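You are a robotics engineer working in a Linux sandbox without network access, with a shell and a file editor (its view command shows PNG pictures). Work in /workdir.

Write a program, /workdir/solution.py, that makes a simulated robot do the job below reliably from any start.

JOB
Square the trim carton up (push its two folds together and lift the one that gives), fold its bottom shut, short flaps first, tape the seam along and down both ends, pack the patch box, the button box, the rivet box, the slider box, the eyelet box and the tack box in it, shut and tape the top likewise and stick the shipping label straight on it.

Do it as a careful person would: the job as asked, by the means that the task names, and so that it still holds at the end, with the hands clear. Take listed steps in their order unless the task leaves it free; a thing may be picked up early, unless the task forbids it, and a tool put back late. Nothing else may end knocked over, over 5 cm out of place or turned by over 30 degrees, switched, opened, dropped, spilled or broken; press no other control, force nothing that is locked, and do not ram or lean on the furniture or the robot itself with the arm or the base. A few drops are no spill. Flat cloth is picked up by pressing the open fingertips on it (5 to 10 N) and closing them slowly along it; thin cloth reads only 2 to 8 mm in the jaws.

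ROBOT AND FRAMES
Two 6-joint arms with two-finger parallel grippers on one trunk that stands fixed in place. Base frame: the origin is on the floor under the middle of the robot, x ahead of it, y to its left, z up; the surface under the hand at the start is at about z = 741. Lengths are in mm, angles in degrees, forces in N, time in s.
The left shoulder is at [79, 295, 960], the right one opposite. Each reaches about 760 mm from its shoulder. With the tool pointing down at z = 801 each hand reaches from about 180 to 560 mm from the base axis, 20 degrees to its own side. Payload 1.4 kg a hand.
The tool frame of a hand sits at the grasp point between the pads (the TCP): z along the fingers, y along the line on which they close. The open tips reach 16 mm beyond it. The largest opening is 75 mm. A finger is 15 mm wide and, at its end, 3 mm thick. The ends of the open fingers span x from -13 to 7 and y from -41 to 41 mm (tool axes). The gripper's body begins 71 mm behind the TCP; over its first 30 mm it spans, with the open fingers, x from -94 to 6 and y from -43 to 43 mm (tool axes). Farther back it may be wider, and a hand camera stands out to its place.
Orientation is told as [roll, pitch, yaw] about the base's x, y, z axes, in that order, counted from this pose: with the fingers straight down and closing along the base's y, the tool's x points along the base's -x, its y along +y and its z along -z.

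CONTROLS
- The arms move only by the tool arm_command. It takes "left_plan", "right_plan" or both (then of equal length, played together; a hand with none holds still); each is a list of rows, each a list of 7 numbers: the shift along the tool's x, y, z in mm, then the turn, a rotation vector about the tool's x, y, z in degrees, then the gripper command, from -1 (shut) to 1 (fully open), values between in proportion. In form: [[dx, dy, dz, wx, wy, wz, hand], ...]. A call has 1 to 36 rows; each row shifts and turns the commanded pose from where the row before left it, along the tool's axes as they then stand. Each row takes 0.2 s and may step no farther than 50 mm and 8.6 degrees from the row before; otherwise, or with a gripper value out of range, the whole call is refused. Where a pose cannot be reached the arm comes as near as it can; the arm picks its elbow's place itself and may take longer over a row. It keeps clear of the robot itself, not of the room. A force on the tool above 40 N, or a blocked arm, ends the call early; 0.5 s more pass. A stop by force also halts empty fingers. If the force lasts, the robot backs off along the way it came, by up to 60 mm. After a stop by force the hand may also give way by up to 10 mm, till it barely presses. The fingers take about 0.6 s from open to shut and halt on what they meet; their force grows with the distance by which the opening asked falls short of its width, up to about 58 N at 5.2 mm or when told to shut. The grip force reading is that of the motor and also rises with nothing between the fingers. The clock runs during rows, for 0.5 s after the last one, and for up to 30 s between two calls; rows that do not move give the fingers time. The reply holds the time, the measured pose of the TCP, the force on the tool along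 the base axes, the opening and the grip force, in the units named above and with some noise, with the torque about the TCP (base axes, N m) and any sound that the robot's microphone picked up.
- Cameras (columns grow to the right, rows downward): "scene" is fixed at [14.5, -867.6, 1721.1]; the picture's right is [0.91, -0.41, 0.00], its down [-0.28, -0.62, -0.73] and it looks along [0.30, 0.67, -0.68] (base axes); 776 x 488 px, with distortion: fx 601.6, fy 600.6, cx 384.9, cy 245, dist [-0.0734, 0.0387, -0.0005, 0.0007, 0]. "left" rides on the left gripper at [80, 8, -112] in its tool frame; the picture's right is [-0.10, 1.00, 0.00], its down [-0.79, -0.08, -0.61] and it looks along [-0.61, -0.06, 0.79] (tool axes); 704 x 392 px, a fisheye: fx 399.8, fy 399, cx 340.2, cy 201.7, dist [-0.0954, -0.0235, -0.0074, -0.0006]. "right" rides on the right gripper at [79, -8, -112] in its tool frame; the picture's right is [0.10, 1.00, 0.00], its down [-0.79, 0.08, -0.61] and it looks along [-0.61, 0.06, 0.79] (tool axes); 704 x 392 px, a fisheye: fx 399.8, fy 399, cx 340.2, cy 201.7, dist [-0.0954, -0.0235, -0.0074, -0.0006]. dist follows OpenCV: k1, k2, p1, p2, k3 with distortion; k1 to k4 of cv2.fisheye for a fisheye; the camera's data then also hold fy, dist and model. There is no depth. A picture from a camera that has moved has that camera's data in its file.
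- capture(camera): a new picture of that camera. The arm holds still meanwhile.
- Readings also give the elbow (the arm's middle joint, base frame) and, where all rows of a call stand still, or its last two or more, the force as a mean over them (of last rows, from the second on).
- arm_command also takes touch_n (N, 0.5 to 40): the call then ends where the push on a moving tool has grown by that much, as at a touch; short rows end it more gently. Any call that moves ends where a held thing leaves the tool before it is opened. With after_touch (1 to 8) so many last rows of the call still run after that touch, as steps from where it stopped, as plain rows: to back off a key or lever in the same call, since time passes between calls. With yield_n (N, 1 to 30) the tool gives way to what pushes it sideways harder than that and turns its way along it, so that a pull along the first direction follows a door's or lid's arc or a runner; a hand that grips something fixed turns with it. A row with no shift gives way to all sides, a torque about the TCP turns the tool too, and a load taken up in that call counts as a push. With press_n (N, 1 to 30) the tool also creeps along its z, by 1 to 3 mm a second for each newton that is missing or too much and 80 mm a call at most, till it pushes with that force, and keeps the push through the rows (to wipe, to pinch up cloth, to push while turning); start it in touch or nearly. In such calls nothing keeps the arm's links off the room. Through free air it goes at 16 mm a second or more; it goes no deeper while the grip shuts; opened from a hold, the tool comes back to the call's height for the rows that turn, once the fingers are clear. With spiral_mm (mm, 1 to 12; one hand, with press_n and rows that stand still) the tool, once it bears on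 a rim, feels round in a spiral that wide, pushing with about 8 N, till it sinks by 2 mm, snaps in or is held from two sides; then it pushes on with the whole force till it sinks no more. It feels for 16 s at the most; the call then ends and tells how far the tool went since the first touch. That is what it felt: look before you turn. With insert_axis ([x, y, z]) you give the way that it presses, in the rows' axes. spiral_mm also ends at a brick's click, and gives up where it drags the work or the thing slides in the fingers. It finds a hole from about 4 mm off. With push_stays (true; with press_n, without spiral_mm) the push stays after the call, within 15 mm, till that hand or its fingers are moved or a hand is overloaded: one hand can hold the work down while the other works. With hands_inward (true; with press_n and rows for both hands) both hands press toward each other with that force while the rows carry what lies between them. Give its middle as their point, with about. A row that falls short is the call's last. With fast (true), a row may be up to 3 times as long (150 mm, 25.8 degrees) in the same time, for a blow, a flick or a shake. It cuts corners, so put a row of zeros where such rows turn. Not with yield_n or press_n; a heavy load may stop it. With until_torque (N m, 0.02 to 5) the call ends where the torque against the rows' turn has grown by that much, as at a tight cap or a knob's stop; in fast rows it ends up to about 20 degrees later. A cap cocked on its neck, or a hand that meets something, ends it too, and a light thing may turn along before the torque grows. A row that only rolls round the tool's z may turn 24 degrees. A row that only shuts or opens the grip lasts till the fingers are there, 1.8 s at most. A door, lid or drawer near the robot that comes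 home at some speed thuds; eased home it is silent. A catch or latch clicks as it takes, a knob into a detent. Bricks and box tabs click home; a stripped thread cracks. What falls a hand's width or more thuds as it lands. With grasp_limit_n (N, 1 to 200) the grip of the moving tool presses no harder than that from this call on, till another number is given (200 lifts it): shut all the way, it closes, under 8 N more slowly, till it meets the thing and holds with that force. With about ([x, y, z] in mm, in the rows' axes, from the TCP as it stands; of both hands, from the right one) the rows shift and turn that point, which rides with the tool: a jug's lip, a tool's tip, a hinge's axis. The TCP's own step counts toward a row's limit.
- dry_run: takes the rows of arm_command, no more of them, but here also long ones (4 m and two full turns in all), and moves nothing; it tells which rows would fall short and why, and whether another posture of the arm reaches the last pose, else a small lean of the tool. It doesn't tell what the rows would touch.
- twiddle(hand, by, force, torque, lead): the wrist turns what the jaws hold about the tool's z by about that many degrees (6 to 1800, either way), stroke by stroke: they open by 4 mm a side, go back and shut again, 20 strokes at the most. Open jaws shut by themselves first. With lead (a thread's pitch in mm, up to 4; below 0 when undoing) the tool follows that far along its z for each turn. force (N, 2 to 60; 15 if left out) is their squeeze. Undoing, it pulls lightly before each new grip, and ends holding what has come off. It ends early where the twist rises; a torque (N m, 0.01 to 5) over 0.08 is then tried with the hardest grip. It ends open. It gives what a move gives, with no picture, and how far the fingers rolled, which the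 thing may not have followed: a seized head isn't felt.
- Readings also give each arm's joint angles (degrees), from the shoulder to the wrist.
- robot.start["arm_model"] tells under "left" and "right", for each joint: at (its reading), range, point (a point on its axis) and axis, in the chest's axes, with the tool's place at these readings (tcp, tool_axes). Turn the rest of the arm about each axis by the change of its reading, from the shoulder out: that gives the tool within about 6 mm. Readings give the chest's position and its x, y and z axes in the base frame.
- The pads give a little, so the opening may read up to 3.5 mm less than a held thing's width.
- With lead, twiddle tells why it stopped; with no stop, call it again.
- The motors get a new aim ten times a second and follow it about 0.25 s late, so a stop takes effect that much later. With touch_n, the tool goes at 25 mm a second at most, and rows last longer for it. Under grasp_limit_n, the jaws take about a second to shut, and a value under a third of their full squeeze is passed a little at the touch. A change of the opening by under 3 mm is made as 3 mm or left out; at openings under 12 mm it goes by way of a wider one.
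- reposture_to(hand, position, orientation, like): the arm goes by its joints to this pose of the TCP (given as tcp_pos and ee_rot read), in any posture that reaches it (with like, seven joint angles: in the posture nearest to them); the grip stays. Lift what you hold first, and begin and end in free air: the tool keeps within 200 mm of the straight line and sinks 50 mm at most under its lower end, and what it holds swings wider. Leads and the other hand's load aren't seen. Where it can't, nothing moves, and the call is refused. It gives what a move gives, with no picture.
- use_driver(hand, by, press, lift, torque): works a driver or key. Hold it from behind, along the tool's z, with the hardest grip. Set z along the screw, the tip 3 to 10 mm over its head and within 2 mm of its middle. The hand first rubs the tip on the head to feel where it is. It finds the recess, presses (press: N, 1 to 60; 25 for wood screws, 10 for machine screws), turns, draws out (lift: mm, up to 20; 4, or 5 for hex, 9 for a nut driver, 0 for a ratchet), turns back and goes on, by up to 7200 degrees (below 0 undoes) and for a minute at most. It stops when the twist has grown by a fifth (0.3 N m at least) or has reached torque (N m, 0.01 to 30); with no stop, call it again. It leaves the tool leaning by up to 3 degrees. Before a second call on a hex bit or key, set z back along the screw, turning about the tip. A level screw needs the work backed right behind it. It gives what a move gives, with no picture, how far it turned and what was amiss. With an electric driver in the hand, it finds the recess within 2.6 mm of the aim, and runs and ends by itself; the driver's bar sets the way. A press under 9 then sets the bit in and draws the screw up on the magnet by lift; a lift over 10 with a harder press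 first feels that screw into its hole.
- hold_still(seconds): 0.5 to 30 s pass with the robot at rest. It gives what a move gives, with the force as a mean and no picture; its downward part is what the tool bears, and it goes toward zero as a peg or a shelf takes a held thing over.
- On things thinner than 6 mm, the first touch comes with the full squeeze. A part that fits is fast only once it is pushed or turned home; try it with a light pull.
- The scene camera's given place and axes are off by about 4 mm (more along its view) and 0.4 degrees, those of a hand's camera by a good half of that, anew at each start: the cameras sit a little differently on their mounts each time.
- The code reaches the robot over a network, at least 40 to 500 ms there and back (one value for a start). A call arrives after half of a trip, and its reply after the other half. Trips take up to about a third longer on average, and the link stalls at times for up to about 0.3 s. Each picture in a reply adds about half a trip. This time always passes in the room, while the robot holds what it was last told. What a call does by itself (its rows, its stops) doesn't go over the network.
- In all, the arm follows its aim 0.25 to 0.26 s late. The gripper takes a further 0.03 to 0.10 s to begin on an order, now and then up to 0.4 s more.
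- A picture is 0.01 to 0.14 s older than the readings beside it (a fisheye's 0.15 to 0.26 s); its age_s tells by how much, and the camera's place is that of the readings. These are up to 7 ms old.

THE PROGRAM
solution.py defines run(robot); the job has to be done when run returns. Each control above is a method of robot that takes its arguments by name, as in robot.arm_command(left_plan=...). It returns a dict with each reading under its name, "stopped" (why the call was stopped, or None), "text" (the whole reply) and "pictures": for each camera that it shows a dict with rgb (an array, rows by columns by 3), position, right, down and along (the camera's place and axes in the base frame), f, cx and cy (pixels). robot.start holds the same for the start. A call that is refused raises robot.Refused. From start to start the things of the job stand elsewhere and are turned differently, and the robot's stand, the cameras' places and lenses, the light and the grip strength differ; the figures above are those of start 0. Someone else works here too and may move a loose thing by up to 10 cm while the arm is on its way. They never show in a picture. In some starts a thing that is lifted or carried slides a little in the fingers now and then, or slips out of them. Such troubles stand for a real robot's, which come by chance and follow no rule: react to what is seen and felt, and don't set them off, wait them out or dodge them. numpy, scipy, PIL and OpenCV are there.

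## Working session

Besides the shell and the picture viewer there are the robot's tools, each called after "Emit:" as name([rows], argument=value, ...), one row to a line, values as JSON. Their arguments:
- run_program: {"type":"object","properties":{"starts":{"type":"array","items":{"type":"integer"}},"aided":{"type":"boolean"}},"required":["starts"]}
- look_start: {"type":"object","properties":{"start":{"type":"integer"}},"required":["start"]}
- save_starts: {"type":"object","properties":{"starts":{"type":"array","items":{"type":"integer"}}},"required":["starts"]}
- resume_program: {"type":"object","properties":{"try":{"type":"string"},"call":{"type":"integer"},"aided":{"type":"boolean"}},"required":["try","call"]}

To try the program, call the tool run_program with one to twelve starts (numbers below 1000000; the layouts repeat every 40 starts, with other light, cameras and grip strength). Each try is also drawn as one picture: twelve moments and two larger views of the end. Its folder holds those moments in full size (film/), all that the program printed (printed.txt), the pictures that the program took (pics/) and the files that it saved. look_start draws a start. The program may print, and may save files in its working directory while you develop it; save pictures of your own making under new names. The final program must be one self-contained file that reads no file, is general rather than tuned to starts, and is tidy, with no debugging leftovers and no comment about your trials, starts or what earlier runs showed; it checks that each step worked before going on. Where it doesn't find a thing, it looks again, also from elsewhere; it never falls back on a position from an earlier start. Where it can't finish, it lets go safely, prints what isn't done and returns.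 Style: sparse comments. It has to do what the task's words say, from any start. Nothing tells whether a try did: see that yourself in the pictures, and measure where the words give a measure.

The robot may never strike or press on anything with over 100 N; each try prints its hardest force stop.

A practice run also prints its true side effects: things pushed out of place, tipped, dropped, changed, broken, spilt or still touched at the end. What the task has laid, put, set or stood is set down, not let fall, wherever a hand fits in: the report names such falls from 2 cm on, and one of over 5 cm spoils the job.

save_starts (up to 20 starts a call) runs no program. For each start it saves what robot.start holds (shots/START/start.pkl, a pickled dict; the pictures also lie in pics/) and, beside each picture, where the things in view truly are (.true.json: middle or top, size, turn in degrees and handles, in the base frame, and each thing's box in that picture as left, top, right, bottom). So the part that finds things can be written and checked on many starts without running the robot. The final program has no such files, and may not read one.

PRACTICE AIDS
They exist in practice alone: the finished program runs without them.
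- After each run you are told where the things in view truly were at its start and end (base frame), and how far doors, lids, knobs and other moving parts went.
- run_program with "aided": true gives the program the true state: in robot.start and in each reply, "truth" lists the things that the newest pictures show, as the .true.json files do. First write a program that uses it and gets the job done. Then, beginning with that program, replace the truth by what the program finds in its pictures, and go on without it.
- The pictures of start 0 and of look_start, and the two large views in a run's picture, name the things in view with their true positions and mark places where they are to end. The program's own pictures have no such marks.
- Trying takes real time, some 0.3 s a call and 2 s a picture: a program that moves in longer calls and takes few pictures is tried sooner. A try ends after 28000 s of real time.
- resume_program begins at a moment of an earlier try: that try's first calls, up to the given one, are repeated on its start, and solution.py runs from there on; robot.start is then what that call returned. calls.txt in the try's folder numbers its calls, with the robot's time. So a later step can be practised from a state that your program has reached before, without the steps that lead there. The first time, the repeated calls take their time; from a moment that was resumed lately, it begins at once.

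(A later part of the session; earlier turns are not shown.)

```bash
cd /workdir && cut -c1-150 runs/085_start16/log.txt | sed 's/up 0,0,100//'
```

```text
#226 at the flaps  >C 411,-50,877 yaw 52  sh 88 fl 0,98,0,99|0,0,0,0
#228 fold 0 extra 1.1 l in 0 up -4 r in 0 up 0  >C 409,-53,877 yaw 52  sh 88 fl 0,98,3,99|0,0,0,0
#230 fold 10 extra 1.3 l in -2 up -4 r in 0 up 0  >C 409,-53,878 yaw 52  sh 88 fl 0,96,12,99|0,0,0,0
#232 fold 20 extra 1.2 l in -3 up -4 r in 0 up 0  >C 409,-53,877 yaw 52  sh 88 fl 0,96,22,99|1,0,0,0
#234 fold 30 extra 1.2 l in -3 up -4 r in 0 up 0  >C 409,-53,877 yaw 52  sh 88 fl 0,96,32,99|1,0,0,0
#236 fold 45 extra 0.0 l in -1 up -4 r in 4 up -1  >C 409,-54,877 yaw 52  sh 88 fl 0,96,50,99|0,0,0,0
#238 fold 60 extra 0.0 l in 1 up -4 r in 1 up 2  >C 409,-54,877 yaw 52  sh 88 fl 0,96,60,99|0,0,0,0
#240 fold 75 extra 0.0 l in 2 up -4 r in 2 up 0  >C 408,-54,877 yaw 52  sh 88 fl 0,96,76,99|0,0,0,0
#242 fold 90 extra 0.0 l in 2 up -4 r in -1 up -2  >C 407,-56,877 yaw 52  sh 88 fl 0,96,90,99|1,0,3,0
#245 fold 0 extra 0.0 l in 4 up -4 r in 0 up -1  >C 408,-56,877 yaw 52  sh 88 fl 1,96,90,99|0,0,3,0
#247 fold 10 extra 0.0 l in -3 up -3 r in 0 up -1  >C 408,-56,877 yaw 52  sh 88 fl 7,96,90,99|0,0,3,0
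#249 fold 20 extra 0.3 l in -9 up -3 r in -1 up -1  >C 407,-56,877 yaw 52  sh 88 fl 14,96,90,99|0,0,3,0
#251 fold 30 extra 0.6 l in -9 up -1 r in -1 up -1  >C 407,-56,877 yaw 52  sh 88 fl 23,96,90,99|0,0,3,0
#253 fold 45 extra 0.0 l in -6 up -5 r in -1 up -1  >C 407,-56,877 yaw 52  sh 88 fl 42,96,90,99|0,0,3,0
#255 fold 60 extra 0.6 l in -29 up -8 r in -2 up -2  >C 406,-57,877 yaw 52  sh 88 fl 42,96,90,99|0,0,4,0
#257 fold 75 extra 1.6 l in -39 up -2 r in -5 up -2  >C 404,-60,877 yaw 52  sh 88 fl 39,96,90,99|0,0,6,0
#259 fold 90 extra 2.1 l in -53 up -4 r in -9 up -2  >C 402,-63,877 yaw 52  sh 88 fl 20,96,90,99|0,0,9,0
#267 watch C 400,-78,878 yaw 46  sh 89 fl 19,103,53,105|0,0,0,0 e 0,-1,0 -0.8 sh 1 fl -1,8,0,7 sup 24,-1,167
a long flap springs back
```

```bash
cd /workdir && python3 - <<'EOF'
import sys; sys.path.insert(0,'tmp')
from ed import *
between('src/f_job.py','LONG_FOLD = ','\n# Across the seam','''LONG_FOLD = ((0, 66, 32, 75, 80, 75), (10, 66, 28, 75, 240, 70), (20, 66, 20, 75, 360, 62), (30, 66, 20, 75, 430, 54), (42, 64, 25, 75, 470, 44),
             (53, 62, 28, 75, 480, 34), (64, 61, 30, 75, 480, 24), (76, 60, 31, 75, 480, 14), (90, 60, 30, 75, 520, 2))
''')
sub('src/f_job.py','out, extra = carton.hinge(flaps[s])[1], 0.5','out, extra = carton.hinge(flaps[s])[1], V(0.5, 0)')
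sub('src/f_job.py','''                normal = -out * cos(angle - 4) - EZ * sin(angle - 4)
                forces[s] = (-out * sin(slope) - EZ * cos(slope)) * torque / (radius * sin(angle + slope)) + normal * extra
''','''                into_and_along = np.array([-out * cos(angle - less) - EZ * sin(angle - less) for less in (4, 94)])
                forces[s] = (-out * sin(slope) - EZ * cos(slope)) * torque / (radius * sin(angle + slope)) + extra @ into_and_along
''')
sub('src/f_job.py','''                extra = float(np.clip(extra + 0.75 * (arms.force(s, aims[s][1]) - forces[s]) @ normal, 0, 13 - torque / radius))
''','''                extra = np.clip(extra + 0.75 * into_and_along @ (arms.force(s, aims[s][1]) - forces[s]), (0, -1.5), (13 - torque / radius, 2.5))
''')
sub('src/f_job.py','"fold %d extra %.1f" % (angle, extra)','"fold %d extra %.1f %.1f" % (angle, *extra)')
EOF
export OMP_NUM_THREADS=1 OPENBLAS_NUM_THREADS=1; python3 mk.py t2.py 083_start16 224 | head -3
```

```text
resume 083_start16 224
mock ok, 41 s (cpu 1)
```

Emit:
resume_program(try="083_start16", call=224, aided=true)

```text
start 16: the program ran to its end; ended at 456 s after 47 calls; force stops 0; side effects: none; picture: runs/086_start16/film.png
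truly, at the start (base frame, mm): trim carton middle [473.0, -79.0, 743.0], turned -96.0 degrees; patch box middle [466.0, 305.0, 758.0], turned 75.0 degrees; trim carton inside top [429.0, -74.0, 829.0], turned -96.0 degrees; button box middle [418.0, 174.0, 757.0], turned 18.0 degrees; rivet box middle [643.0, 286.0, 755.0], turned 24.0 degrees; slider box middle [363.0, 290.0, 755.0], turned 139.0 degrees; eyelet box middle [525.0, 117.0, 754.0], turned -33.0 degrees; tack box middle [300.0, 173.0, 754.0], turned -152.0 degrees; shipping label middle [483.0, -465.0, 815.0], turned -88.0 degrees; trim carton front bottom flap middle [380.0, -69.0, 743.0], turned to 0.0 degrees (shut 90.0, open 0.0); trim carton left bottom flap middle [387.0, -34.0, 750.0], turned to 0.0 degrees (shut 90.0, open 0.0); trim carton back bottom flap middle [362.0, -238.0, 753.0], turned to 0.0 degrees (shut 90.0, open 0.0); trim carton left wall middle [477.0, -44.0, 750.0], turned to 2.0 degrees (shut 90.0, open 0.0); trim carton back wall middle [455.0, -248.0, 753.0], turned to 178.0 degrees (shut 90.0, open 0.0); trim carton left top flap middle [566.0, -53.0, 750.0], turned to 0.0 degrees (shut 90.0, open 0.0); trim carton front top flap middle [566.0, -89.0, 743.0], turned to 0.0 degrees (shut 90.0, open 0.0)
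truly, at the end (base frame, mm): trim carton middle [352.0, -121.0, 877.0], turned -38.0 degrees; patch box middle [467.0, 306.0, 758.0], turned 75.0 degrees; button box middle [534.0, 379.0, 757.0], turned 105.0 degrees; rivet box middle [643.0, 286.0, 755.0], turned 24.0 degrees; slider box middle [348.0, 321.0, 755.0], turned -135.0 degrees; eyelet box middle [290.0, 399.0, 754.0], turned 0.0 degrees; tack box middle [413.0, 401.0, 754.0], turned -136.0 degrees; shipping label middle [483.0, -465.0, 815.0], turned -88.0 degrees; trim carton front bottom flap middle [374.0, -94.0, 954.0], turned to 53.4 degrees (shut 90.0, open 0.0); trim carton right bottom flap middle [472.0, -103.0, 918.0], turned to 98.7 degrees (shut 90.0, open 0.0); trim carton back bottom flap middle [444.0, -15.0, 955.0], turned to 50.9 degrees (shut 90.0, open 0.0); trim carton left bottom flap middle [346.0, -7.0, 920.0], turned to 95.7 degrees (shut 90.0, open 0.0); trim carton right wall middle [504.0, -130.0, 877.0], turned to 87.7 degrees (shut 90.0, open 0.0); trim carton left wall middle [313.0, 21.0, 877.0], turned to 87.7 degrees (shut 90.0, open 0.0)
truly, parts that move: trim carton front bottom flap turns from 90 (shut) to 0 (open) degrees: 0 at the start, -0.5 to 90.4 on the way, 53.4 at the end; trim carton left bottom flap turns from 90 (shut) to 0 (open) degrees: 0 at the start, 0 to 98.4 on the way, 95.7 at the end; trim carton back bottom flap turns from 90 (shut) to 0 (open) degrees: 0 at the start, 0 to 90.5 on the way, 50.9 at the end; trim carton left wall turns from 90 (shut) to 0 (open) degrees: 2 at the start, 2 to 87.8 on the way, 87.7 at the end; trim carton back wall turns from 90 (shut) to 0 (open) degrees: 178 at the start, 92.2 to 178 on the way, 92.3 at the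 end; trim carton left top flap turns from 90 (shut) to 0 (open) degrees: 0 at the start, 0 to 0 on the way, 0 at the end; trim carton front top flap turns from 90 (shut) to 0 (open) degrees: 0 at the start, 0 to 4.8 on the way, 1.4 at the end; trim carton right bottom flap turns from 90 (shut) to 0 (open) degrees: 98.8 at the start, 98.7 to 98.8 on the way, 98.7 at the end
```

```bash
cd /workdir && cut -c1-150 runs/086_start16/log.txt | sed 's/up 0,0,100//'
```

```text
#226 at the flaps  >C 411,-50,877 yaw 52  sh 88 fl 0,98,0,99|0,0,0,0
#228 fold 0 extra 1.1 -0.8 l in 0 up -4 r in 0 up 0  >C 409,-53,877 yaw 52  sh 88 fl 0,98,2,99|0,0,0,0
#230 fold 10 extra 1.4 -1.4 l in -2 up -3 r in 0 up 0  >C 409,-53,877 yaw 52  sh 88 fl 0,96,12,99|0,0,0,0
#232 fold 20 extra 1.2 -1.5 l in -3 up -3 r in 0 up 0  >C 409,-53,877 yaw 52  sh 88 fl 0,96,22,99|0,0,0,0
#234 fold 30 extra 1.0 -1.4 l in -3 up -3 r in 0 up 0  >C 409,-53,877 yaw 52  sh 88 fl 0,96,32,99|0,0,0,0
#236 fold 42 extra 0.0 -1.1 l in -2 up -4 r in 2 up 0  >C 409,-53,877 yaw 52  sh 88 fl 0,96,45,99|0,0,0,0
#238 fold 53 extra 0.0 -1.1 l in -1 up -3 r in 1 up 1  >C 409,-53,877 yaw 52  sh 88 fl 0,96,54,99|0,0,0,0
#240 fold 64 extra 0.0 -1.3 l in 0 up -4 r in 2 up 0  >C 409,-53,877 yaw 52  sh 88 fl 0,96,64,99|0,0,0,0
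#242 fold 76 extra 0.0 -1.5 l in 1 up -4 r in 0 up -3  >C 408,-55,877 yaw 52  sh 88 fl 0,96,79,99|0,0,0,0
#244 fold 90 extra 0.0 -0.7 l in -2 up -5 r in -4 up -2  >C 405,-58,877 yaw 52  sh 88 fl 0,96,90,99|0,0,0,0
#247 fold 0 extra 0.0 0.5 l in 6 up -3 r in -2 up -1  >C 406,-57,877 yaw 52  sh 88 fl 1,96,90,99|0,0,4,0
#249 fold 10 extra 0.0 0.2 l in -1 up -2 r in -1 up -1  >C 406,-56,877 yaw 52  sh 88 fl 7,96,90,99|0,0,4,0
#251 fold 20 extra 0.3 -0.3 l in -8 up -1 r in -2 up -1  >C 406,-57,877 yaw 52  sh 88 fl 13,96,90,99|0,0,4,0
#253 fold 30 extra 0.5 -0.7 l in -7 up 0 r in -2 up -2  >C 406,-57,877 yaw 52  sh 88 fl 23,96,90,99|0,0,4,0
#255 fold 42 extra 0.3 -0.6 l in -4 up 0 r in -2 up -1  >C 406,-57,877 yaw 52  sh 88 fl 36,96,90,99|0,0,4,0
#257 fold 53 extra 0.0 0.8 l in -13 up -5 r in -2 up -1  >C 406,-57,877 yaw 52  sh 88 fl 44,96,90,99|0,0,4,0
#259 fold 64 extra 0.2 2.1 l in -14 up -3 r in -2 up -1  >C 406,-57,877 yaw 52  sh 88 fl 55,96,90,99|0,0,4,0
#261 fold 76 extra 0.3 2.5 l in -12 up -1 r in -2 up -2  >C 406,-57,877 yaw 52  sh 88 fl 70,96,90,99|0,0,4,0
#263 fold 90 extra 0.0 1.4 l in 5 up -2 r in -2 up -1  >C 406,-57,877 yaw 52  sh 88 fl 90,96,90,99|0,0,0,0
#271 watch C 409,-57,878 yaw 51  sh 89 fl 50,103,53,105|0,0,0,0 e 0,-2,0 -0.3 sh 1 fl -1,7,0,6 sup 25,-1,154
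```

```bash
cd /workdir && ls && wc -l src/*.py && cat mk.py && cat allmock.sh report.sh sm.sh lg.sh t1.py
```

```text
allmock.sh
base.py
bot0.py
c1.py
c2.py
c3.py
c4.py
c5.py
c6.py
c7.py
c8.py
c9.py
crop.py
dev.py
dev2.py
devlib.py
geo.py
h1.py
h2.py
k10.py
k11.py
k12.py
k13.py
k14.py
k15.py
k16.py
k17.py
k18.py
k19.py
k20.py
k21.py
k22.py
k23.py
k24.py
k25.py
k26.py
k27.py
k28.py
k29.py
k9.py
last.sh
lastpic.sh
lg.sh
mk.py
mont.py
old
pics
r1.py
report.sh
runs
shots
sm.sh
solution.py
src
start0
stubs.py
t1.py
t2.py
t3.py
tmp
vw.py
   203 src/a_math.py
   320 src/b_arms.py
   108 src/b_shapes.py
    69 src/c_calib.py
   444 src/d_see.py
   186 src/e_grips.py
   376 src/f_job.py
   123 src/g_tape.py
   202 src/h_boxes.py
    82 src/i_label.py
    41 src/z_run.py
  2154 total
"""mk.py test.py [try call]: builds solution.py and runs it on the mock."""
import sys, json, os, glob, traceback, time
R = None
if len(sys.argv) > 2:
    d = glob.glob("/workdir/runs/%s*" % sys.argv[2])[0]
    key = ("step", int(sys.argv[3][1:])) if sys.argv[3][0] == "s" else ("n", int(sys.argv[3]))
    R = [x for x in map(json.loads, open(d + "/state.txt")) if x.get(key[0]) == key[1]][-1]
    R.pop("truth", None); print("resume", d.split("/")[-1], R["n"]); os.environ.setdefault("S", str(int(d.split("start")[-1]) % 20))
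src = "".join(open(f).read() for f in sorted(glob.glob("/workdir/src/*.py"))) + "\nRESUME = %r\n" % (R,) + open("devlib.py").read() + open(sys.argv[1]).read()
if not os.environ.get("DRY"): open("solution.py", "w").write(src)
if os.environ.get("NOMOCK"): compile(src, "s", "exec"); sys.exit()
os.makedirs("tmp/mock%s" % os.environ.get("S", ""), exist_ok=True); os.chdir("tmp/mock%s" % os.environ.get("S", ""))
open("built.py", "w").write(src)
M = {}
exec(compile(src, os.getcwd() + "/built.py", "exec"), M)
exec(open("/workdir/stubs.py").read(), M)
ZONE = []
_bend = M["Arms"].bend
def bend(self, s, pose, force, point):
    out = _bend(self, s, pose, force, point); q = self.solve(s, *out[:2])
    if q is None or self.kin[s].margin(q) < 1.1: M["print"]("! #%d %s bent to a limit" % (M["REC"].n + 1, s))
    return pose
M["Arms"].bend = bend
import numpy as np, pickle
class Mock:
    mock = True
    class Refused(Exception): pass
    def __init__(s):
        d = pickle.load(open("/workdir/shots/%s/start.pkl" % os.environ.get("S", "7"), "rb"))
        s.start = d; s.t = 0; s.held = {}
        s.kin = {h: M["Kin"](d["arm_model"][h], np.array(d["chest position"])) for h in M["SIDES"]}
        if R: d.update(R["last"])
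        s.P = {h: (np.array(d[h + "_tcp_pos"], float), M["rpy"](*d[h + "_ee_rot"])) for h in M["SIDES"]}
        if R and R["cmd"]: s.P = {h: tuple(map(np.array, v)) for h, v in R["cmd"].items()}
        s.q = {h: s.kin[h].ik(*s.P[h], np.array(d[h + "_joint angles"])[M["Kin"].J])[0] for h in M["SIDES"]}
        s.m = dict(s.q)
        s.w = {h: d[h + "_grip_width"] for h in M["SIDES"]}
        d.update(s.reply())
    def reply(s):
        d = {"stopped": None, "time_s": s.t, "text": "", "heard": "snap" if getattr(s, "snap", 0) else ""}
        for h in M["SIDES"]:
            p, Rm = s.kin[h].chain(s.m[h])[:2]
            d.update({h + "_tcp_pos": p.tolist(), h + "_ee_rot": M["to_rpy"](Rm).tolist(), h + "_force": [0,0,0], h + "_finger_force": 0, h + "_torque": [0,0,0], h + "_grip_width": s.w[h], h + "_joint angles": np.insert(s.q[h], 2, 0).tolist()})
        return d
    def arm_command(s, left_plan=None, right_plan=None, **kw):
        plans = {h: r for h, r in (("left", left_plan), ("right", right_plan)) if r}
        low = {}; a = s.a
        def note(k, v, lim):
            if v < lim: low[k] = min(low.get(k, 99), round(v))
        for i in range(len(left_plan or right_plan)):
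            for h, rows in plans.items():
                r = rows[i]
                assert np.linalg.norm(r[:3]) <= 50 and np.linalg.norm(r[3:6]) <= 8.6, r
                p, Rm = s.P[h]
                s.P[h] = p + Rm @ r[:3], Rm @ M["from_rotvec"](r[3:6]); s.w[h] = max(round(37.5 * (r[6] + 1)), s.held.get(h, 0))
                if r[6] > -1: s.held[h] = 0
                elif "grasp_limit_n" in kw:
                    near = [b for b in s.rec.job.boxes.values() if np.linalg.norm(b[0] - p) < 35]
                    s.held[h] = 2 * near[0][2][np.abs(Rm[:, 1] @ near[0][1]).argmax()] if near else 21.8 if h == "right" else 2.5; s.w[h] = s.held[h]
                s.q[h] = s.kin[h].ik(*s.P[h], s.q[h])[0]
                s.m[h] = np.clip(s.m[h], s.q[h] - M["SLACK"], s.q[h] + M["SLACK"])
                note(h[0] + ":joint", s.kin[h].margin(s.q[h]), 5)
            B = {h: a.spheres(h, a.true(h, s.m[h]) + a.droop(h, s.q[h])) for h in M["SIDES"]}
            def lab(h, k):
                n = len(B[h][0]); nl = len(a.load[h]); nf = n - 15 - nl - 17
                return "finger" if k < nf else "body" if k < nf + 12 else "wrist" if k < nf + 14 else "cam" if k < nf + 17 else "load" if k < n - 15 else "arm"
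            for h in plans:
                P, r = B[h]
                ZONE.extend((s.rec.n, *x[:2], t) for x, t in zip(P[:-2], r) if x[2] - t < 790)
                for g, boxes in a.room.items():
                    for j, (c, Rb, half) in enumerate(boxes):
                        d = np.linalg.norm(np.maximum(np.abs((P[:-2] - c) @ Rb) - half, 0), axis=1) - r[:-2]
                        for k in np.where(d < 8)[0]:
                            if (lab(h, k) not in ("finger", "load") or g != "carton" or d[k] < -9 and lab(h, k) == "load") and (lab(h, k), g) not in (("load", "table"), ("finger", "table")): note("%s:%s-%s%d" % (h[0], lab(h, k), g, j), d[k], 8)
                note(h[0] + ":self", (M["cdist"](P[:-13], P[-6:]) - r[:-13, None] - r[-6:]).min(), 15)
            d = M["cdist"](B["left"][0], B["right"][0]) - B["left"][1][:, None] - B["right"][1]
            i, j = np.unravel_index(d.argmin(), d.shape); note(lab("left", i) + "/" + lab("right", j), d.min(), 18 if lab("left", i) + lab("right", j) != "fingerfinger" else 0)
            for h, dd in zip(M["SIDES"], (d, d.T)): dd[len(dd) - 15 - len(a.load[h]):len(dd) - 15] = 999
            i, j = np.unravel_index(d.argmin(), d.shape); note("guard:" + lab("left", i) + "/" + lab("right", j), d.min(), 56 if lab("left", i) + lab("right", j) != "fingerfinger" else 3)
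        if low: M["print"]("!", "#%d" % (s.rec.n + 1), " ".join("%s=%d" % kv for kv in low.items()))
        s.t += 0.2 * len(left_plan or right_plan) + 0.8
        f = sys._getframe(1); s.snap = False
        while f: s.snap |= f.f_code.co_name == "run_tape" and f.f_locals.get("lean", 99) < 39; f = f.f_back
        return s.reply()
    def hold_still(s, seconds): return s.reply()
    def capture(s, camera): return {"pictures": s.start["pictures"], "truth": [t for c in ("scene", "left", "right") for t in json.load(open("/workdir/shots/%s/pics/000_%s.true.json" % (os.environ.get("S", "7"), c)))["things"]]}
t0 = time.time()
try:
    m = Mock(); M["run"](m); print("mock ok, %.0f s (cpu %.0f)" % (m.t, time.time() - t0))
except Exception:
    print("after call", m.rec.n, "".join(l for l in traceback.format_exc().splitlines(True)[-19:] if "^^" not in l and "~~" not in l).replace(os.getcwd(), ""))
np.save("zone.npy", np.array(ZONE))
print("".join(l for l in open("log.txt") if l.startswith(("!", "==")) or os.environ.get("V")))
#!/bin/bash
# allmock.sh "starts"
for s in $1; do echo $s; done | xargs -P 2 -I{} sh -c 'V=1 DRY=1 S={} OMP_NUM_THREADS=1 OPENBLAS_NUM_THREADS=1 python3 mk.py t1.py > tmp/mock_{}.txt 2>&1'
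#!/bin/bash
for s in $1; do f=tmp/mock_$s.txt; echo "-- $s: $(grep -E 'mock ok|Failed|Error' $f | tail -1) $(grep -E ', in [a-z_]+$' $f | sed 's/.*in //' | tail -n +4 | tr '\n' '>') sh$(grep -c ' shift ' $f) $(grep 'flat carton' $f | sed 's/.*to //') $(grep "clamp \[" $f | sed 's/.*\(\[.*\]\).*/\1/' | tr -d '.\n')"; grep '^!' $f | grep -v -E "${3:-zzz}" | head -${2:-3} | cut -c1-120; done
#!/bin/bash
# sm.sh run [starts]: trouble lines
for d in runs/$1_start${2:-*}; do echo "-- ${d#runs/}: $(grep '^== ' $d/log.txt | tail -1 | cut -c1-60)"; grep -E "STOP|FAILED|SHORT|KEY|TROUBLE|CRASH|WARN" $d/log.txt | grep -v "heard snap$" | grep -v "heard rip, snap$" | sed 's/; the commanded pose.*//; s/(the readings are.*//; s/:[0-9]*>/>/g' | cut -c1-${W:-170} | head -${N:-12}; done
#!/bin/bash
# lg.sh run start from-regex [to-regex]
sed -n "/$3/,/${4:-zzzz}/p" /workdir/runs/$1_start$2/log.txt | sed 's/ fl 0,0,0,0|0,0,0,0//' | cut -c1-${W:-150}
def run(robot):
    job = mkjob(robot)
    if play(job, 0): inspect(job)
```

```bash
cd /workdir && cat src/a_math.py src/b_arms.py
```

```text
import itertools
import math
import re
from contextlib import contextmanager, suppress
from functools import partial

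import cv2
import numpy as np
from scipy.optimize import least_squares
from scipy.spatial.distance import cdist
from scipy.spatial.transform import Rotation as Rot

R_DOWN = np.diag([-1.0, 1.0, -1.0])
EX, EY, EZ = np.eye(3)
SIDES = ("left", "right")
OTHER = {"left": "right", "right": "left"}
SIGN = {"left": 1, "right": -1}
TABLE = 741.0
OPEN, SHUT = 1.0, -1.0


class Failed(Exception):
    pass


def cos(deg):
    return math.cos(math.radians(deg))


def sin(deg):
    return math.sin(math.radians(deg))


def norm(v):
    return float(np.linalg.norm(v))


def V(*a):
    return np.array(a, float)


def unit(v):
    v = np.asarray(v, float)
    return v / np.linalg.norm(v)


def turn(axis, deg):
    return Rot.from_rotvec(unit(axis) * math.radians(deg)).as_matrix()


def rz(deg):
    return turn(EZ, deg)


def rpy(r, p, y):
    return Rot.from_euler("xyz", [r, p, y], degrees=True).as_matrix() @ R_DOWN


def to_rpy(R):
    return Rot.from_matrix(R @ R_DOWN.T).as_euler("xyz", degrees=True)


def rotvec(R):
    return np.degrees(Rot.from_matrix(R).as_rotvec())


def from_rotvec(w):
    return Rot.from_rotvec(np.radians(w)).as_matrix()


def axes(z, x):
    """Tool orientation with fingers along z and the camera side toward x."""
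    z = unit(z)
    x = unit(np.asarray(x, float) - z * np.dot(x, z))
    return np.column_stack([x, np.cross(z, x), z])


def wrap(a, period=360.0):
    return (a + period / 2) % period - period / 2


class Kin:
    """Forward and inverse kinematics of one arm, base frame."""
    J = [0, 1, 3, 4, 5, 6]

    def __init__(self, model, chest):
        self.at = np.array(model["at"])[self.J]
        self.lim = np.array(model["range"])[self.J]
        self.pt = np.array(model["point"])[self.J] + chest
        self.ax = np.array([unit(model["axis"][j]) for j in self.J])
        self.tcp = np.array(model["tcp"]) + chest
        self.R0 = Rot.from_matrix(np.array(model["tool_axes"]).T).as_matrix()
        self.K = [np.array([[0, -a[2], a[1]], [a[2], 0, -a[0]], [-a[1], a[0], 0]]) for a in self.ax]
        self.base = np.zeros(3)
        self.sign = np.sign(self.pt[0, 1])

    def chain(self, q):
        R, t = np.eye(3), self.base
        pts, axs = [], []
        for i in range(6):
            pts.append(R @ self.pt[i] + t)
            axs.append(R @ self.ax[i])
            a = math.radians(q[i] - self.at[i])
            Ri = np.eye(3) + math.sin(a) * self.K[i] + (1 - math.cos(a)) * self.K[i] @ self.K[i]
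            t = t + R @ (self.pt[i] - Ri @ self.pt[i])
            R = R @ Ri
        return R @ self.tcp + t, R @ self.R0, np.array(pts), np.array(axs)

    def jac(self, q):
        p, R, pts, axs = self.chain(q)
        return p, R, np.vstack([np.cross(axs, p - pts).T, axs.T])

    def rough(self, p, R):
        """The elbow-up joint angles in closed form, whatever the joints' limits; None if the pose is too far."""
        x, y, z = p + R @ V(-43.7, 0, -166.5) - self.base - V(*self.pt[0, :2], self.pt[1, 2])
        forward, sideways = V(x, y, 0) / math.hypot(x, y), V(-y, x, 0) / math.hypot(x, y)
        pitch = math.atan2(R[:, 2] @ forward, R[2, 2]) % (2 * math.pi)
        x, z = math.hypot(x, y) - 20 - 73.9 * math.sin(pitch), z - 73.9 * math.cos(pitch)
        bend = (x * x + z * z - 264.05 ** 2 - 252.2 ** 2) / (2 * 264.05 * 252.2)
        if abs(bend) > 0.999:
            return None
        bend = math.acos(bend)
        shoulder = math.atan2(x, z) - math.atan2(252.2 * math.sin(bend), 264.05 + 252.2 * math.cos(bend))
        axis = EZ * math.sin(pitch) - forward * math.cos(pitch)
        q = np.degrees([-self.sign * math.atan2(forward[1], forward[0]), shoulder, bend, pitch - shoulder - bend,
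                        math.acos(np.clip(-self.sign * R[:, 2] @ sideways, -1, 1)), self.sign * math.atan2(-R[:, 1] @ axis, -R[:, 0] @ axis)])
        return wrap(q + V(0, 0, 13.74, -13.74, 0, 0))

    def ik(self, p, R, q, n=40):
        q = np.array(q, float)
        W = V(1, 1, 1, 200, 200, 200)
        for _ in range(n):
            pc, Rc, J = self.jac(q)
            e = np.r_[p - pc, Rot.from_matrix(R @ Rc.T).as_rotvec()] * W
            if np.abs(e).max() < 0.05:
                break
            J = J * W[:, None]
            dq = np.degrees(np.linalg.solve(J.T @ J + 50 * np.eye(6), J.T @ e))
            q = np.clip(q + dq * min(1, 25 / np.abs(dq).max()), self.lim[:, 0], self.lim[:, 1])
        return q, float(np.linalg.norm(e))

    def sag(self, q):
        """How far the links and gears give under their own weight, in degrees a joint."""
        p, R, pts, axs = self.chain(q)
        masses = ((1.3, (pts[1] + pts[2]) / 2), (1.0, (pts[2] + pts[3]) / 2), (0.45, (pts[3] + pts[4]) / 2), (0.35, pts[5]),
                  (0.7, p + R @ V(-35, 0, -90)))
        torque = np.zeros(6)
        for j, (mass, at) in enumerate(masses, 2):
            arm = at - pts[:j]
            torque[:j] += (axs[:j, 1] * arm[:, 0] - axs[:j, 0] * arm[:, 1]) * mass * 0.00981
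        return V(0, 0.07, 0, 0.34, 0.55, 0) * torque + V(0, -0.08, 0.13, 0.13, 0.1, 0) * np.tanh(torque / 0.05)

    def margin(self, q):
        return float(np.minimum(q - self.lim[:, 0], self.lim[:, 1] - q).min())


class Cam:
    """One picture with its camera model; R's columns are right, down, along."""

    def __init__(self, pic):
        self.rgb = np.asarray(pic["rgb"])
        self.p = np.array(pic["position"], float)
        self.R = Rot.from_matrix(np.column_stack([pic["right"], pic["down"], pic["along"]])).as_matrix()
        self.f = V(pic["f"], pic.get("fy", pic["f"]))
        self.c = V(pic["cx"], pic["cy"])
        self.k = np.array(pic["dist"], float)
        self.fish = pic["model"] == "fisheye"
        self.h, self.w = self.rgb.shape[:2]

    def local(self, X):
        k = self.k
        if self.fish:
            r = np.hypot(X[..., 0], X[..., 1]) + 1e-9
            t = np.arctan2(r, X[..., 2])
            t2 = np.minimum(t, 1.25) ** 2
            d = t * (1 + t2 * (k[0] + t2 * (k[1] + t2 * (k[2] + t2 * k[3]))))
            return X[..., :2] * (d / r)[..., None] * self.f + self.c
        z = np.maximum(X[..., 2], 1.0)
        x, y = X[..., 0] / z, X[..., 1] / z
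        r2 = np.minimum(x * x + y * y, 1.5)
        s = 1 + r2 * (k[0] + r2 * (k[1] + r2 * k[4]))
        u = x * s + 2 * k[2] * x * y + k[3] * (r2 + 2 * x * x)
        v = y * s + k[2] * (r2 + 2 * y * y) + 2 * k[3] * x * y
        return np.stack([u, v], -1) * self.f + self.c

    def project(self, P):
        return self.local((np.asarray(P, float) - self.p) @ self.R)

    def rays(self, uv):
        uv = np.asarray(uv, float)
        K = np.array([[self.f[0], 0, self.c[0]], [0, self.f[1], self.c[1]], [0, 0, 1]])
        fn = cv2.fisheye.undistortPoints if self.fish else cv2.undistortPoints
        xy = fn(uv.reshape(-1, 1, 2), K, self.k).reshape(uv.shape)
        d = np.concatenate([xy, np.ones(xy.shape[:-1] + (1,))], -1) @ self.R.T
        return d / np.linalg.norm(d, axis=-1, keepdims=True)

    def hit(self, uv, z):
        d = self.rays(uv)
        return self.p + d * ((z - self.p[2]) / d[..., 2])[..., None]

    def sample(self, P, img=None):
        uv = self.project(P).astype(np.float32)
        return cv2.remap(self.rgb if img is None else img, uv[..., 0], uv[..., 1], cv2.INTER_LINEAR)


# ---------------------------------------------------------------- arms

STIFFNESS = V(80, 80, 80, 10, 10, 10) * 1000
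FRICTION = V(0.6, 1.0, 1.0, 0.25, 0.15, 0.15) * 1000
SLACK = V(0.25, 0.62, 0.2, 0.2, 0.25, 0.25)
PLAY = V(-0.45, -0.05, -0.03, -0.06, -0.03, -0.14)
PARK = V(-60, 10, 85, 60, 90, 0)
TIP = V(-3, 0, 16)


def block(centre, half, R=np.eye(3)):
    return np.asarray(centre, float), R, np.asarray(half, float)


def back(pose, by, *grip):
    return (pose[0] - pose[1][:, 2] * by, pose[1], *grip)


def raised(pose, by):
    return (pose[0] + EZ * by, *pose[1:])


def opening(width):
    return min(OPEN, width / 37.5 - 1)


def hand_spheres(width):
    """Rows of x, y, z and radius that cover the hand, in its tool frame."""
    S = []
    for z in (13, -3, -20, -38, -57):
        thick = 1.5 + (16 - z) * 0.155
        for x in np.linspace(6 - thick * 1.3, -10 - (16 - z) * 0.93, 2 + (16 - z) // 22):
            S += [(x, s * (width / 2 + thick), z, thick) for s in (1, -1)]
    S += [(x, y, -86, 16) for x in np.linspace(-80, -8, 4) for y in (-29, 0, 29)]
    S += [(-44, 0, z, 42) for z in (-130, -165)]
    S += [(25, 0, -110, 12), (50, 0, -115, 12), (87, 0, -121, 34)]
    return np.array(S, float)


class Arms:
    """Moves the arms in true coordinates; a pose is (position, rotation[, grip])."""

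    def __init__(self, robot):
        self.robot = robot
        self.last = robot.start
        chest = np.array(robot.start["chest position"])
        self.nominal, self.kin = ({s: Kin(robot.start["arm_model"][s], chest) for s in SIDES} for _ in range(2))
        self.sent = {s: self.reading(s) for s in SIDES}
        self.grip = {s: opening(self.width(s)) for s in SIDES}
        self.slack = {s: np.zeros(6) for s in SIDES}
        self.holds, self.load, self.weight, self.gain = {}, {}, {}, {}
        for s in SIDES:
            self.release(s)
        self.room = {"table": [block((700, 0, TABLE - 100), (560, 1500, 100))],
                     "fixed": [block((42, 0, 765), (123, 430, 100)), block((960, 0, 1000), (100, 900, 300)), block((-48, 0, 1200), (45, 45, 400))]}
        self.correct({s: np.zeros(15) for s in SIDES})

    @contextmanager
    def supposing(self, grip, *without):
        """For planning: the fingers stand at grip, and some things don't count as obstacles."""
        room, grips = self.room, self.grip
        self.room, self.grip = {name: group for name, group in room.items() if name not in without}, dict.fromkeys(SIDES, grip)
        try:
            yield
        finally:
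            self.room, self.grip = room, grips

    def correct(self, errors):
        self.error = errors
        for s, e in errors.items():
            self.kin[s].base, self.kin[s].lim = e[6:9], self.nominal[s].lim + e[:6, None] + V(2, -2)
        self.cmd = {s: self.kin[s].chain(self.aim(s))[:2] for s in SIDES}

    def reading(self, s):
        return np.array(self.last[s + "_tcp_pos"], float), rpy(*self.last[s + "_ee_rot"])

    def width(self, s):
        return self.last[s + "_grip_width"]

    def motors(self, s, pose):
        return self.nominal[s].ik(*pose, np.array(self.last[s + "_joint angles"])[Kin.J])[0]

    def droop(self, s, q):
        """How far the motors give under what the hand carries."""
        weight, point = self.weight[s]
        return np.degrees(-weight * self.lever(s, q, point)[2] / STIFFNESS) if weight else 0.0

    def true(self, s, motors):
        q = motors + self.error[s][:6]
        return q + self.kin[s].sag(q)

    def aim(self, s):
        q = self.true(s, self.motors(s, self.sent[s]))
        return q + self.droop(s, q)

    def q(self, s):
        motors = self.motors(s, self.reading(s))
        return self.true(s, motors) + PLAY * (self.motors(s, self.sent[s]) - motors)

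    def pose(self, s):
        return self.kin[s].chain(self.q(s))[:2]

    def point(self, s, point):
        p, R = self.pose(s)
        return p + R @ point

    def solve(self, s, p, R):
        """Joint angles for a pose, or None."""
        q = self.kin[s].rough(p, R)
        if q is None or self.kin[s].margin(q) < -0.5:
            return None
        q, miss = self.kin[s].ik(p, R, q)
        return q if miss < 0.5 else None

    def ease(self, s, poses, floor=-99):
        """The least room, in the joints and around the arm, along a row of poses; gives up at floor."""
        qs = [self.kin[s].rough(*pose[:2]) for pose in poses]
        least = min(-99 if q is None else min(self.kin[s].margin(q), q[2] - 22) for q in qs)
        for q in qs:
            if least > floor:
                least = min(least, 2 * self.clearance({OTHER[s]: PARK, s: q}, [s]))
        return least

    def easiest(self, s, options, enough=99):
        """Of (choice, poses) pairs, the room and the choice of the first with enough room, else of the one with most."""
        best = -99, None
        for choice, poses in options:
            room = self.ease(s, poses, best[0]) if best[0] < enough else -99
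            if room > best[0]:
                best = room, choice
        return best

    def lever(self, s, q, point):
        _, R, J = self.kin[s].jac(q)
        return J[:3] + np.cross(J[3:].T, R @ point).T

    def force(self, s, point):
        """The force that the hand exerts at a point of the tool, from how far the joints lag."""
        q = self.true(s, self.motors(s, self.reading(s)))
        torque = STIFFNESS * np.radians(self.aim(s) - q)
        return np.linalg.lstsq(self.lever(s, q, point).T / FRICTION[:, None], torque / FRICTION, rcond=None)[0]

    def bend(self, s, pose, force, point):
        """The command that brings the soft arm to a pose while it exerts a force there."""
        q = self.solve(s, pose[0], pose[1])
        if q is None:
            raise Failed("a pose is out of reach")
        kin = self.kin[s]
        q = np.clip(q + np.degrees(self.lever(s, q, point).T @ force / STIFFNESS), kin.lim[:, 0] + 1, kin.lim[:, 1] - 1)
        return (*kin.chain(q)[:2], *pose[2:])

    def play(self, paths, **options):
        """Sends one row for each pose."""
        orders = {s: [] for s in paths}
        for s, path in paths.items():
            q = self.aim(s)
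            for p, R, _ in path:
                before, (q, miss) = q, self.kin[s].ik(p, R, q)
                if miss > 1.5:
                    raise Failed("a pose is out of reach")
                self.slack[s] = np.clip(self.slack[s] + q - before, -SLACK, SLACK)
                orders[s].append(self.nominal[s].chain(q - self.error[s][:6] - self.kin[s].sag(q) - self.droop(s, q))[:2])
        first = 0
        while first < max(map(len, paths.values())):
            plans = {s + "_plan": [] for s in paths}
            for s, path in paths.items():
                for (p, R), (*pose, grip) in zip(orders[s][first:first + 36], path[first:first + 36]):
                    p0, R0 = self.sent[s]
                    row = np.r_[R0.T @ (p - p0), rotvec(R0.T @ R)]
                    row *= min(1, 49.5 / (norm(row[:3]) + 1e-9), 8.5 / (norm(row[3:]) + 1e-9)) * (norm(row) > 0.2)
                    plans[s + "_plan"].append([*row.tolist(), float(np.clip(grip, SHUT, OPEN))])
                    self.sent[s] = p0 + R0 @ row[:3], R0 @ from_rotvec(row[3:])
                    self.cmd[s], self.grip[s] = tuple(pose), grip
            self.last = self.robot.arm_command(**plans, **options)
            stopped = self.last["stopped"] or ("held back" if "would meet" in self.last["text"] else "")
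            if stopped:
                self.sent.update({s: self.reading(s) for s in SIDES if s in paths or s in stopped})
                self.correct(self.error)
            slipped = re.search(r"row (\d+) \((\w+) hand\): the held thing left", stopped)
            for s, width in self.holds.items():
                if width is not None and (self.width(s) < width - 7 or slipped and slipped[2] == s):
                    self.release(s)
                    raise Failed("a held thing slipped out of the fingers")
            if stopped and not slipped:
                raise Failed("an arm was stopped")
            first += max(int(slipped[1]) - 1, 0) if slipped else 36

    def release(self, s):
        self.holds[s], self.load[s], self.weight[s] = None, np.zeros((0, 4)), (0.0, np.zeros(3))

    def go(self, step=30, rows=1, **options):
        """Straight lines through the poses given under left and right, in step with each other."""
        ways = {s: options.pop(s) for s in SIDES if s in options}
        ways = {s: w if isinstance(w, list) else [w] for s, w in ways.items()}
        at = {s: (*self.cmd[s], self.grip[s]) for s in ways}
        paths = {s: [] for s in ways}
        for k in range(max(map(len, ways.values()))):
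            to = {s: (*w[min(k, len(w) - 1)], at[s][2])[:3] for s, w in ways.items()}
            spin = {s: rotvec(at[s][1].T @ to[s][1]) for s in ways}
            n = max([rows] + [math.ceil(max(norm(to[s][0] - at[s][0]) / step, norm(spin[s]) / min(8, step / 2))) for s in ways])
            for s in ways:
                paths[s] += [(at[s][0] + (to[s][0] - at[s][0]) * i / n, at[s][1] @ from_rotvec(spin[s] * i / n), to[s][2])
                             for i in range(1, n + 1)]
            at = to
        self.play(paths, **options)

    def reach(self, s, pose, tries=1, step=15, tolerance=1.5):
        """Goes straight to a pose, making up for each joint's lag and friction; returns by how much it was missed."""
        goal = self.solve(s, pose[0], pose[1])
        if goal is None:
            raise Failed("a pose is out of reach")
        for _ in range(tries):
            way = goal - self.q(s)
            lead = (SLACK * np.clip(way / 0.3, -1, 1) - self.slack[s]) * (way * self.slack[s] < 0.5 * SLACK * np.abs(way)) * (np.abs(way) > 0.12)
            order = goal + np.clip(self.aim(s) - self.q(s) + 0.8 * lead, -3, 3)
            self.go(step=step, rows=2, **{s: (*self.kin[s].chain(order)[:2], *pose[2:])})
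            miss = self.pose(s)[0] - pose[0]
            if norm(miss) < tolerance:
                break
        return miss

    def jaws(self, s, grip, **options):
        self.go(rows=3, **{s: (*self.cmd[s], grip)}, **options)
        return self.width(s)

    def spheres(self, s, q):
        p, R, joints, axs = self.kin[s].chain(q)
        hand = np.vstack([hand_spheres(37.5 * (self.grip[s] + 1)), self.load[s]])
        links = np.vstack([joints[4] + axs[4] * 22, (joints[3] + joints[4]) / 2, np.linspace(joints[3], joints[2], 7),
                           np.linspace(joints[2], joints[1], 5)[1:], [joints[0] + EZ * z for z in (-10, -70)]])
        return np.vstack([hand[:, :3] @ R.T + p, links]), np.r_[hand[:, 3], np.full(len(links), 38)]

    def clearance(self, qs, moving):
        boxes = [b for group in self.room.values() for b in group]
        centre, turned, half = (np.array(a) for a in zip(*boxes))
        body = {s: self.spheres(s, q) for s, q in qs.items()}
        (P, r), (Q, t) = body["left"], body["right"]
        least = (cdist(P, Q) - r[:, None] - t).min() - 20
        for s in moving:
            P, r = body[s]
            outside = np.abs(np.einsum("bpi,bij->bpj", P[:-2] - centre[:, None], turned)) - half[:, None]
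            least = min(least, (np.linalg.norm(np.maximum(outside, 0), axis=2) - r[:-2]).min(),
                        (cdist(P[:-13], P[-6:]) - r[:-13, None] - r[-6:]).min())
        return least

    def route(self, goals, margin, tries):
        """A smooth curve in joint space that keeps clear of the room and the other arm."""
        now = {s: self.aim(s) for s in SIDES}
        ends = [self.clearance(now, goals), self.clearance({**now, **goals}, goals)]
        if ends[1] < 0:
            return None
        rng = np.random.default_rng(0)
        for attempt in range(tries):
            spread = V(22, 14, 22, 35, 35, 30) * min(1.5, attempt / 30)
            knots = {s: np.array([now[s], *np.clip([now[s] + (q - now[s]) * f + rng.normal(size=6) * spread for f in (1 / 3, 2 / 3)],
                                                  self.kin[s].lim[:, 0] + 4, self.kin[s].lim[:, 1] - 4), q]) for s, q in goals.items()}

            def curve(t, knots=knots):
                return {s: V((1 - t) ** 3, 3 * t * (1 - t) ** 2, 3 * t * t * (1 - t), t ** 3) @ k for s, k in knots.items()}

            if all(self.clearance({**now, **curve(t)}, goals) >= min(margin, ends[0] - 3 + 100 * t, ends[1] - 3 + 100 * (1 - t))
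                   for t in (np.arange(1, 37) * 17 % 37) / 37):
                return curve
        return None

    def travel(self, speed=1.0, margin=28, grip=None, still=0, **targets):
        """Moves through free air to poses or joint angles; a new grip is taken on the way."""
        goals = {s: t if isinstance(t, np.ndarray) else self.solve(s, t[0], t[1]) for s, t in targets.items()}
        if any(q is None for q in goals.values()):
            raise Failed("a pose is out of reach")
        grips = {s: self.grip[s] if grip is None else grip[s] if isinstance(grip, dict) else grip for s in goals}
        self.grip.update({s: max(self.grip[s], g) for s, g in grips.items()})
        curve = self.route(goals, margin, 150 if len(goals) > 1 else 500)
        if curve is None and len(goals) > 1:
            for s, q in goals.items():
                self.travel(speed, margin, grips[s], still, **{s: q})
            return
        curve = curve or self.route(goals, margin / 2, 500)
        if curve is None:
            raise Failed("no free way for the arm")
        fine = np.linspace(0, 1, 41)
        poses = [[self.kin[s].chain(q)[:2] for s, q in curve(t).items()] for t in fine]
        length = np.cumsum([0] + [1e-6 + max(max(norm(b[0] - a[0]) / 44, norm(rotvec(a[1].T @ b[1])) / 7.5) for a, b in zip(*pair))
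                                  for pair in zip(poses, poses[1:])])
        pace = np.ones(math.ceil(length[-1] / speed) + 1)
        pace[[0, -1]] = 0.5
        times = np.r_[np.interp(np.cumsum(pace) / pace.sum() * length[-1], length, fine), np.ones(still)]
        self.play({s: [(*self.kin[s].chain(curve(t)[s])[:2], grips[s]) for t in times] for s in goals})
        # The summed-up rows drift from the robot's own aim; free air shows by how much.
        for s in goals:
            if not self.weight[s][0]:
                summed = self.motors(s, self.sent[s])
                drift = self.motors(s, self.reading(s)) + self.slack[s] - summed
                note("WARN drift %s %s" % (s, drift) if np.abs(drift).max() > 1.5 else "")
                self.sent[s] = self.nominal[s].chain(summed + drift * (1 if np.abs(drift).max() > 2 else 0.2))[:2]
        self.correct(self.error)

    def picture(self, camera):
        reply = self.robot.capture(camera=camera)
        self.last = {**self.last, **reply}
        cam = Cam(reply["pictures"][camera])
        if camera in SIDES:
            p, R = self.reading(camera)
            cam.side, cam.joints, cam.gain = camera, self.q(camera) - self.error[camera][:6], self.gain.get(camera)
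            cam.mount = R.T @ (cam.p - p), R.T @ cam.R
            cam.p, cam.R = camera_pose(self.nominal[camera], cam, self.error[camera])
        cam.robot = np.vstack([np.column_stack(self.spheres(s, self.q(s))) for s in SIDES if s != camera])
        return cam

    def gaze(self, s, eye, at, spin=0):
        """Joint angles that put a hand camera at eye, with the point at above the fingertips in its picture."""
        R = turn(at - eye, spin) @ axes(at - eye, EZ * (at - eye)[2]) @ turn(EY, 22)
        return self.solve(s, eye - R @ V(80, 8 * SIGN[s], -112), R)


def camera_pose(kin, cam, error):
    p, R = kin.chain(cam.joints + error[:6])[:2]
    return p + error[6:9] + R @ (cam.mount[0] + error[9:12]), R @ from_rotvec(error[12:]) @ cam.mount[1]
```

```bash
cd /workdir && (export OMP_NUM_THREADS=1 OPENBLAS_NUM_THREADS=1; time ./allmock.sh "0 7 11 15"; ./report.sh "0 7 11 15")
```

```text
-- 0: mock ok, 1150 s (cpu 27)  sh5 400,-95,747 0 room 22
400,-95,747 0 room 22
400,-95,747 0 room 22 [22 22][7 5][23 25][29 30][14 14][10 11][27 23][22 23]
! #259 r:load-carton3=-12
! #261 r:load-carton7=-11
! #263 r:load-carton7=-12
-- 7: mock ok, 1173 s (cpu 27)  sh6 370,-95,747 0 room 22
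370,-95,747 0 room 22 [19 20][7 5][23 25][29 30][14 14][10 11][27 23][22 23]
! #102 r:body-feeder1=5
! #103 r:body-feeder1=7
! #260 r:load-carton3=-12
-- 11: mock ok, 1109 s (cpu 25)  sh3 310,-110,747 0 room 22
310,-110,747 0 room 22
310,-110,747 0 room 22 [28 28][7 5][23 25][29 30][14 14][10 11][27 23][22 23]
! #246 r:load-carton3=-12
! #248 r:load-carton7=-11
! #250 r:load-carton7=-12
-- 15: mock ok, 1214 s (cpu 27)  sh8 400,-95,747 0 room 22
400,-95,747 0 room 22 [18 18][7 5][23 25][29 30][14 14][10 11][27 23][22 23]
! #36 l:cam-fixed0=5
! #37 l:cam-fixed0=5
! #38 l:cam-fixed0=5
real	0m55.073s
user	1m46.805s
sys	0m0.212s
```

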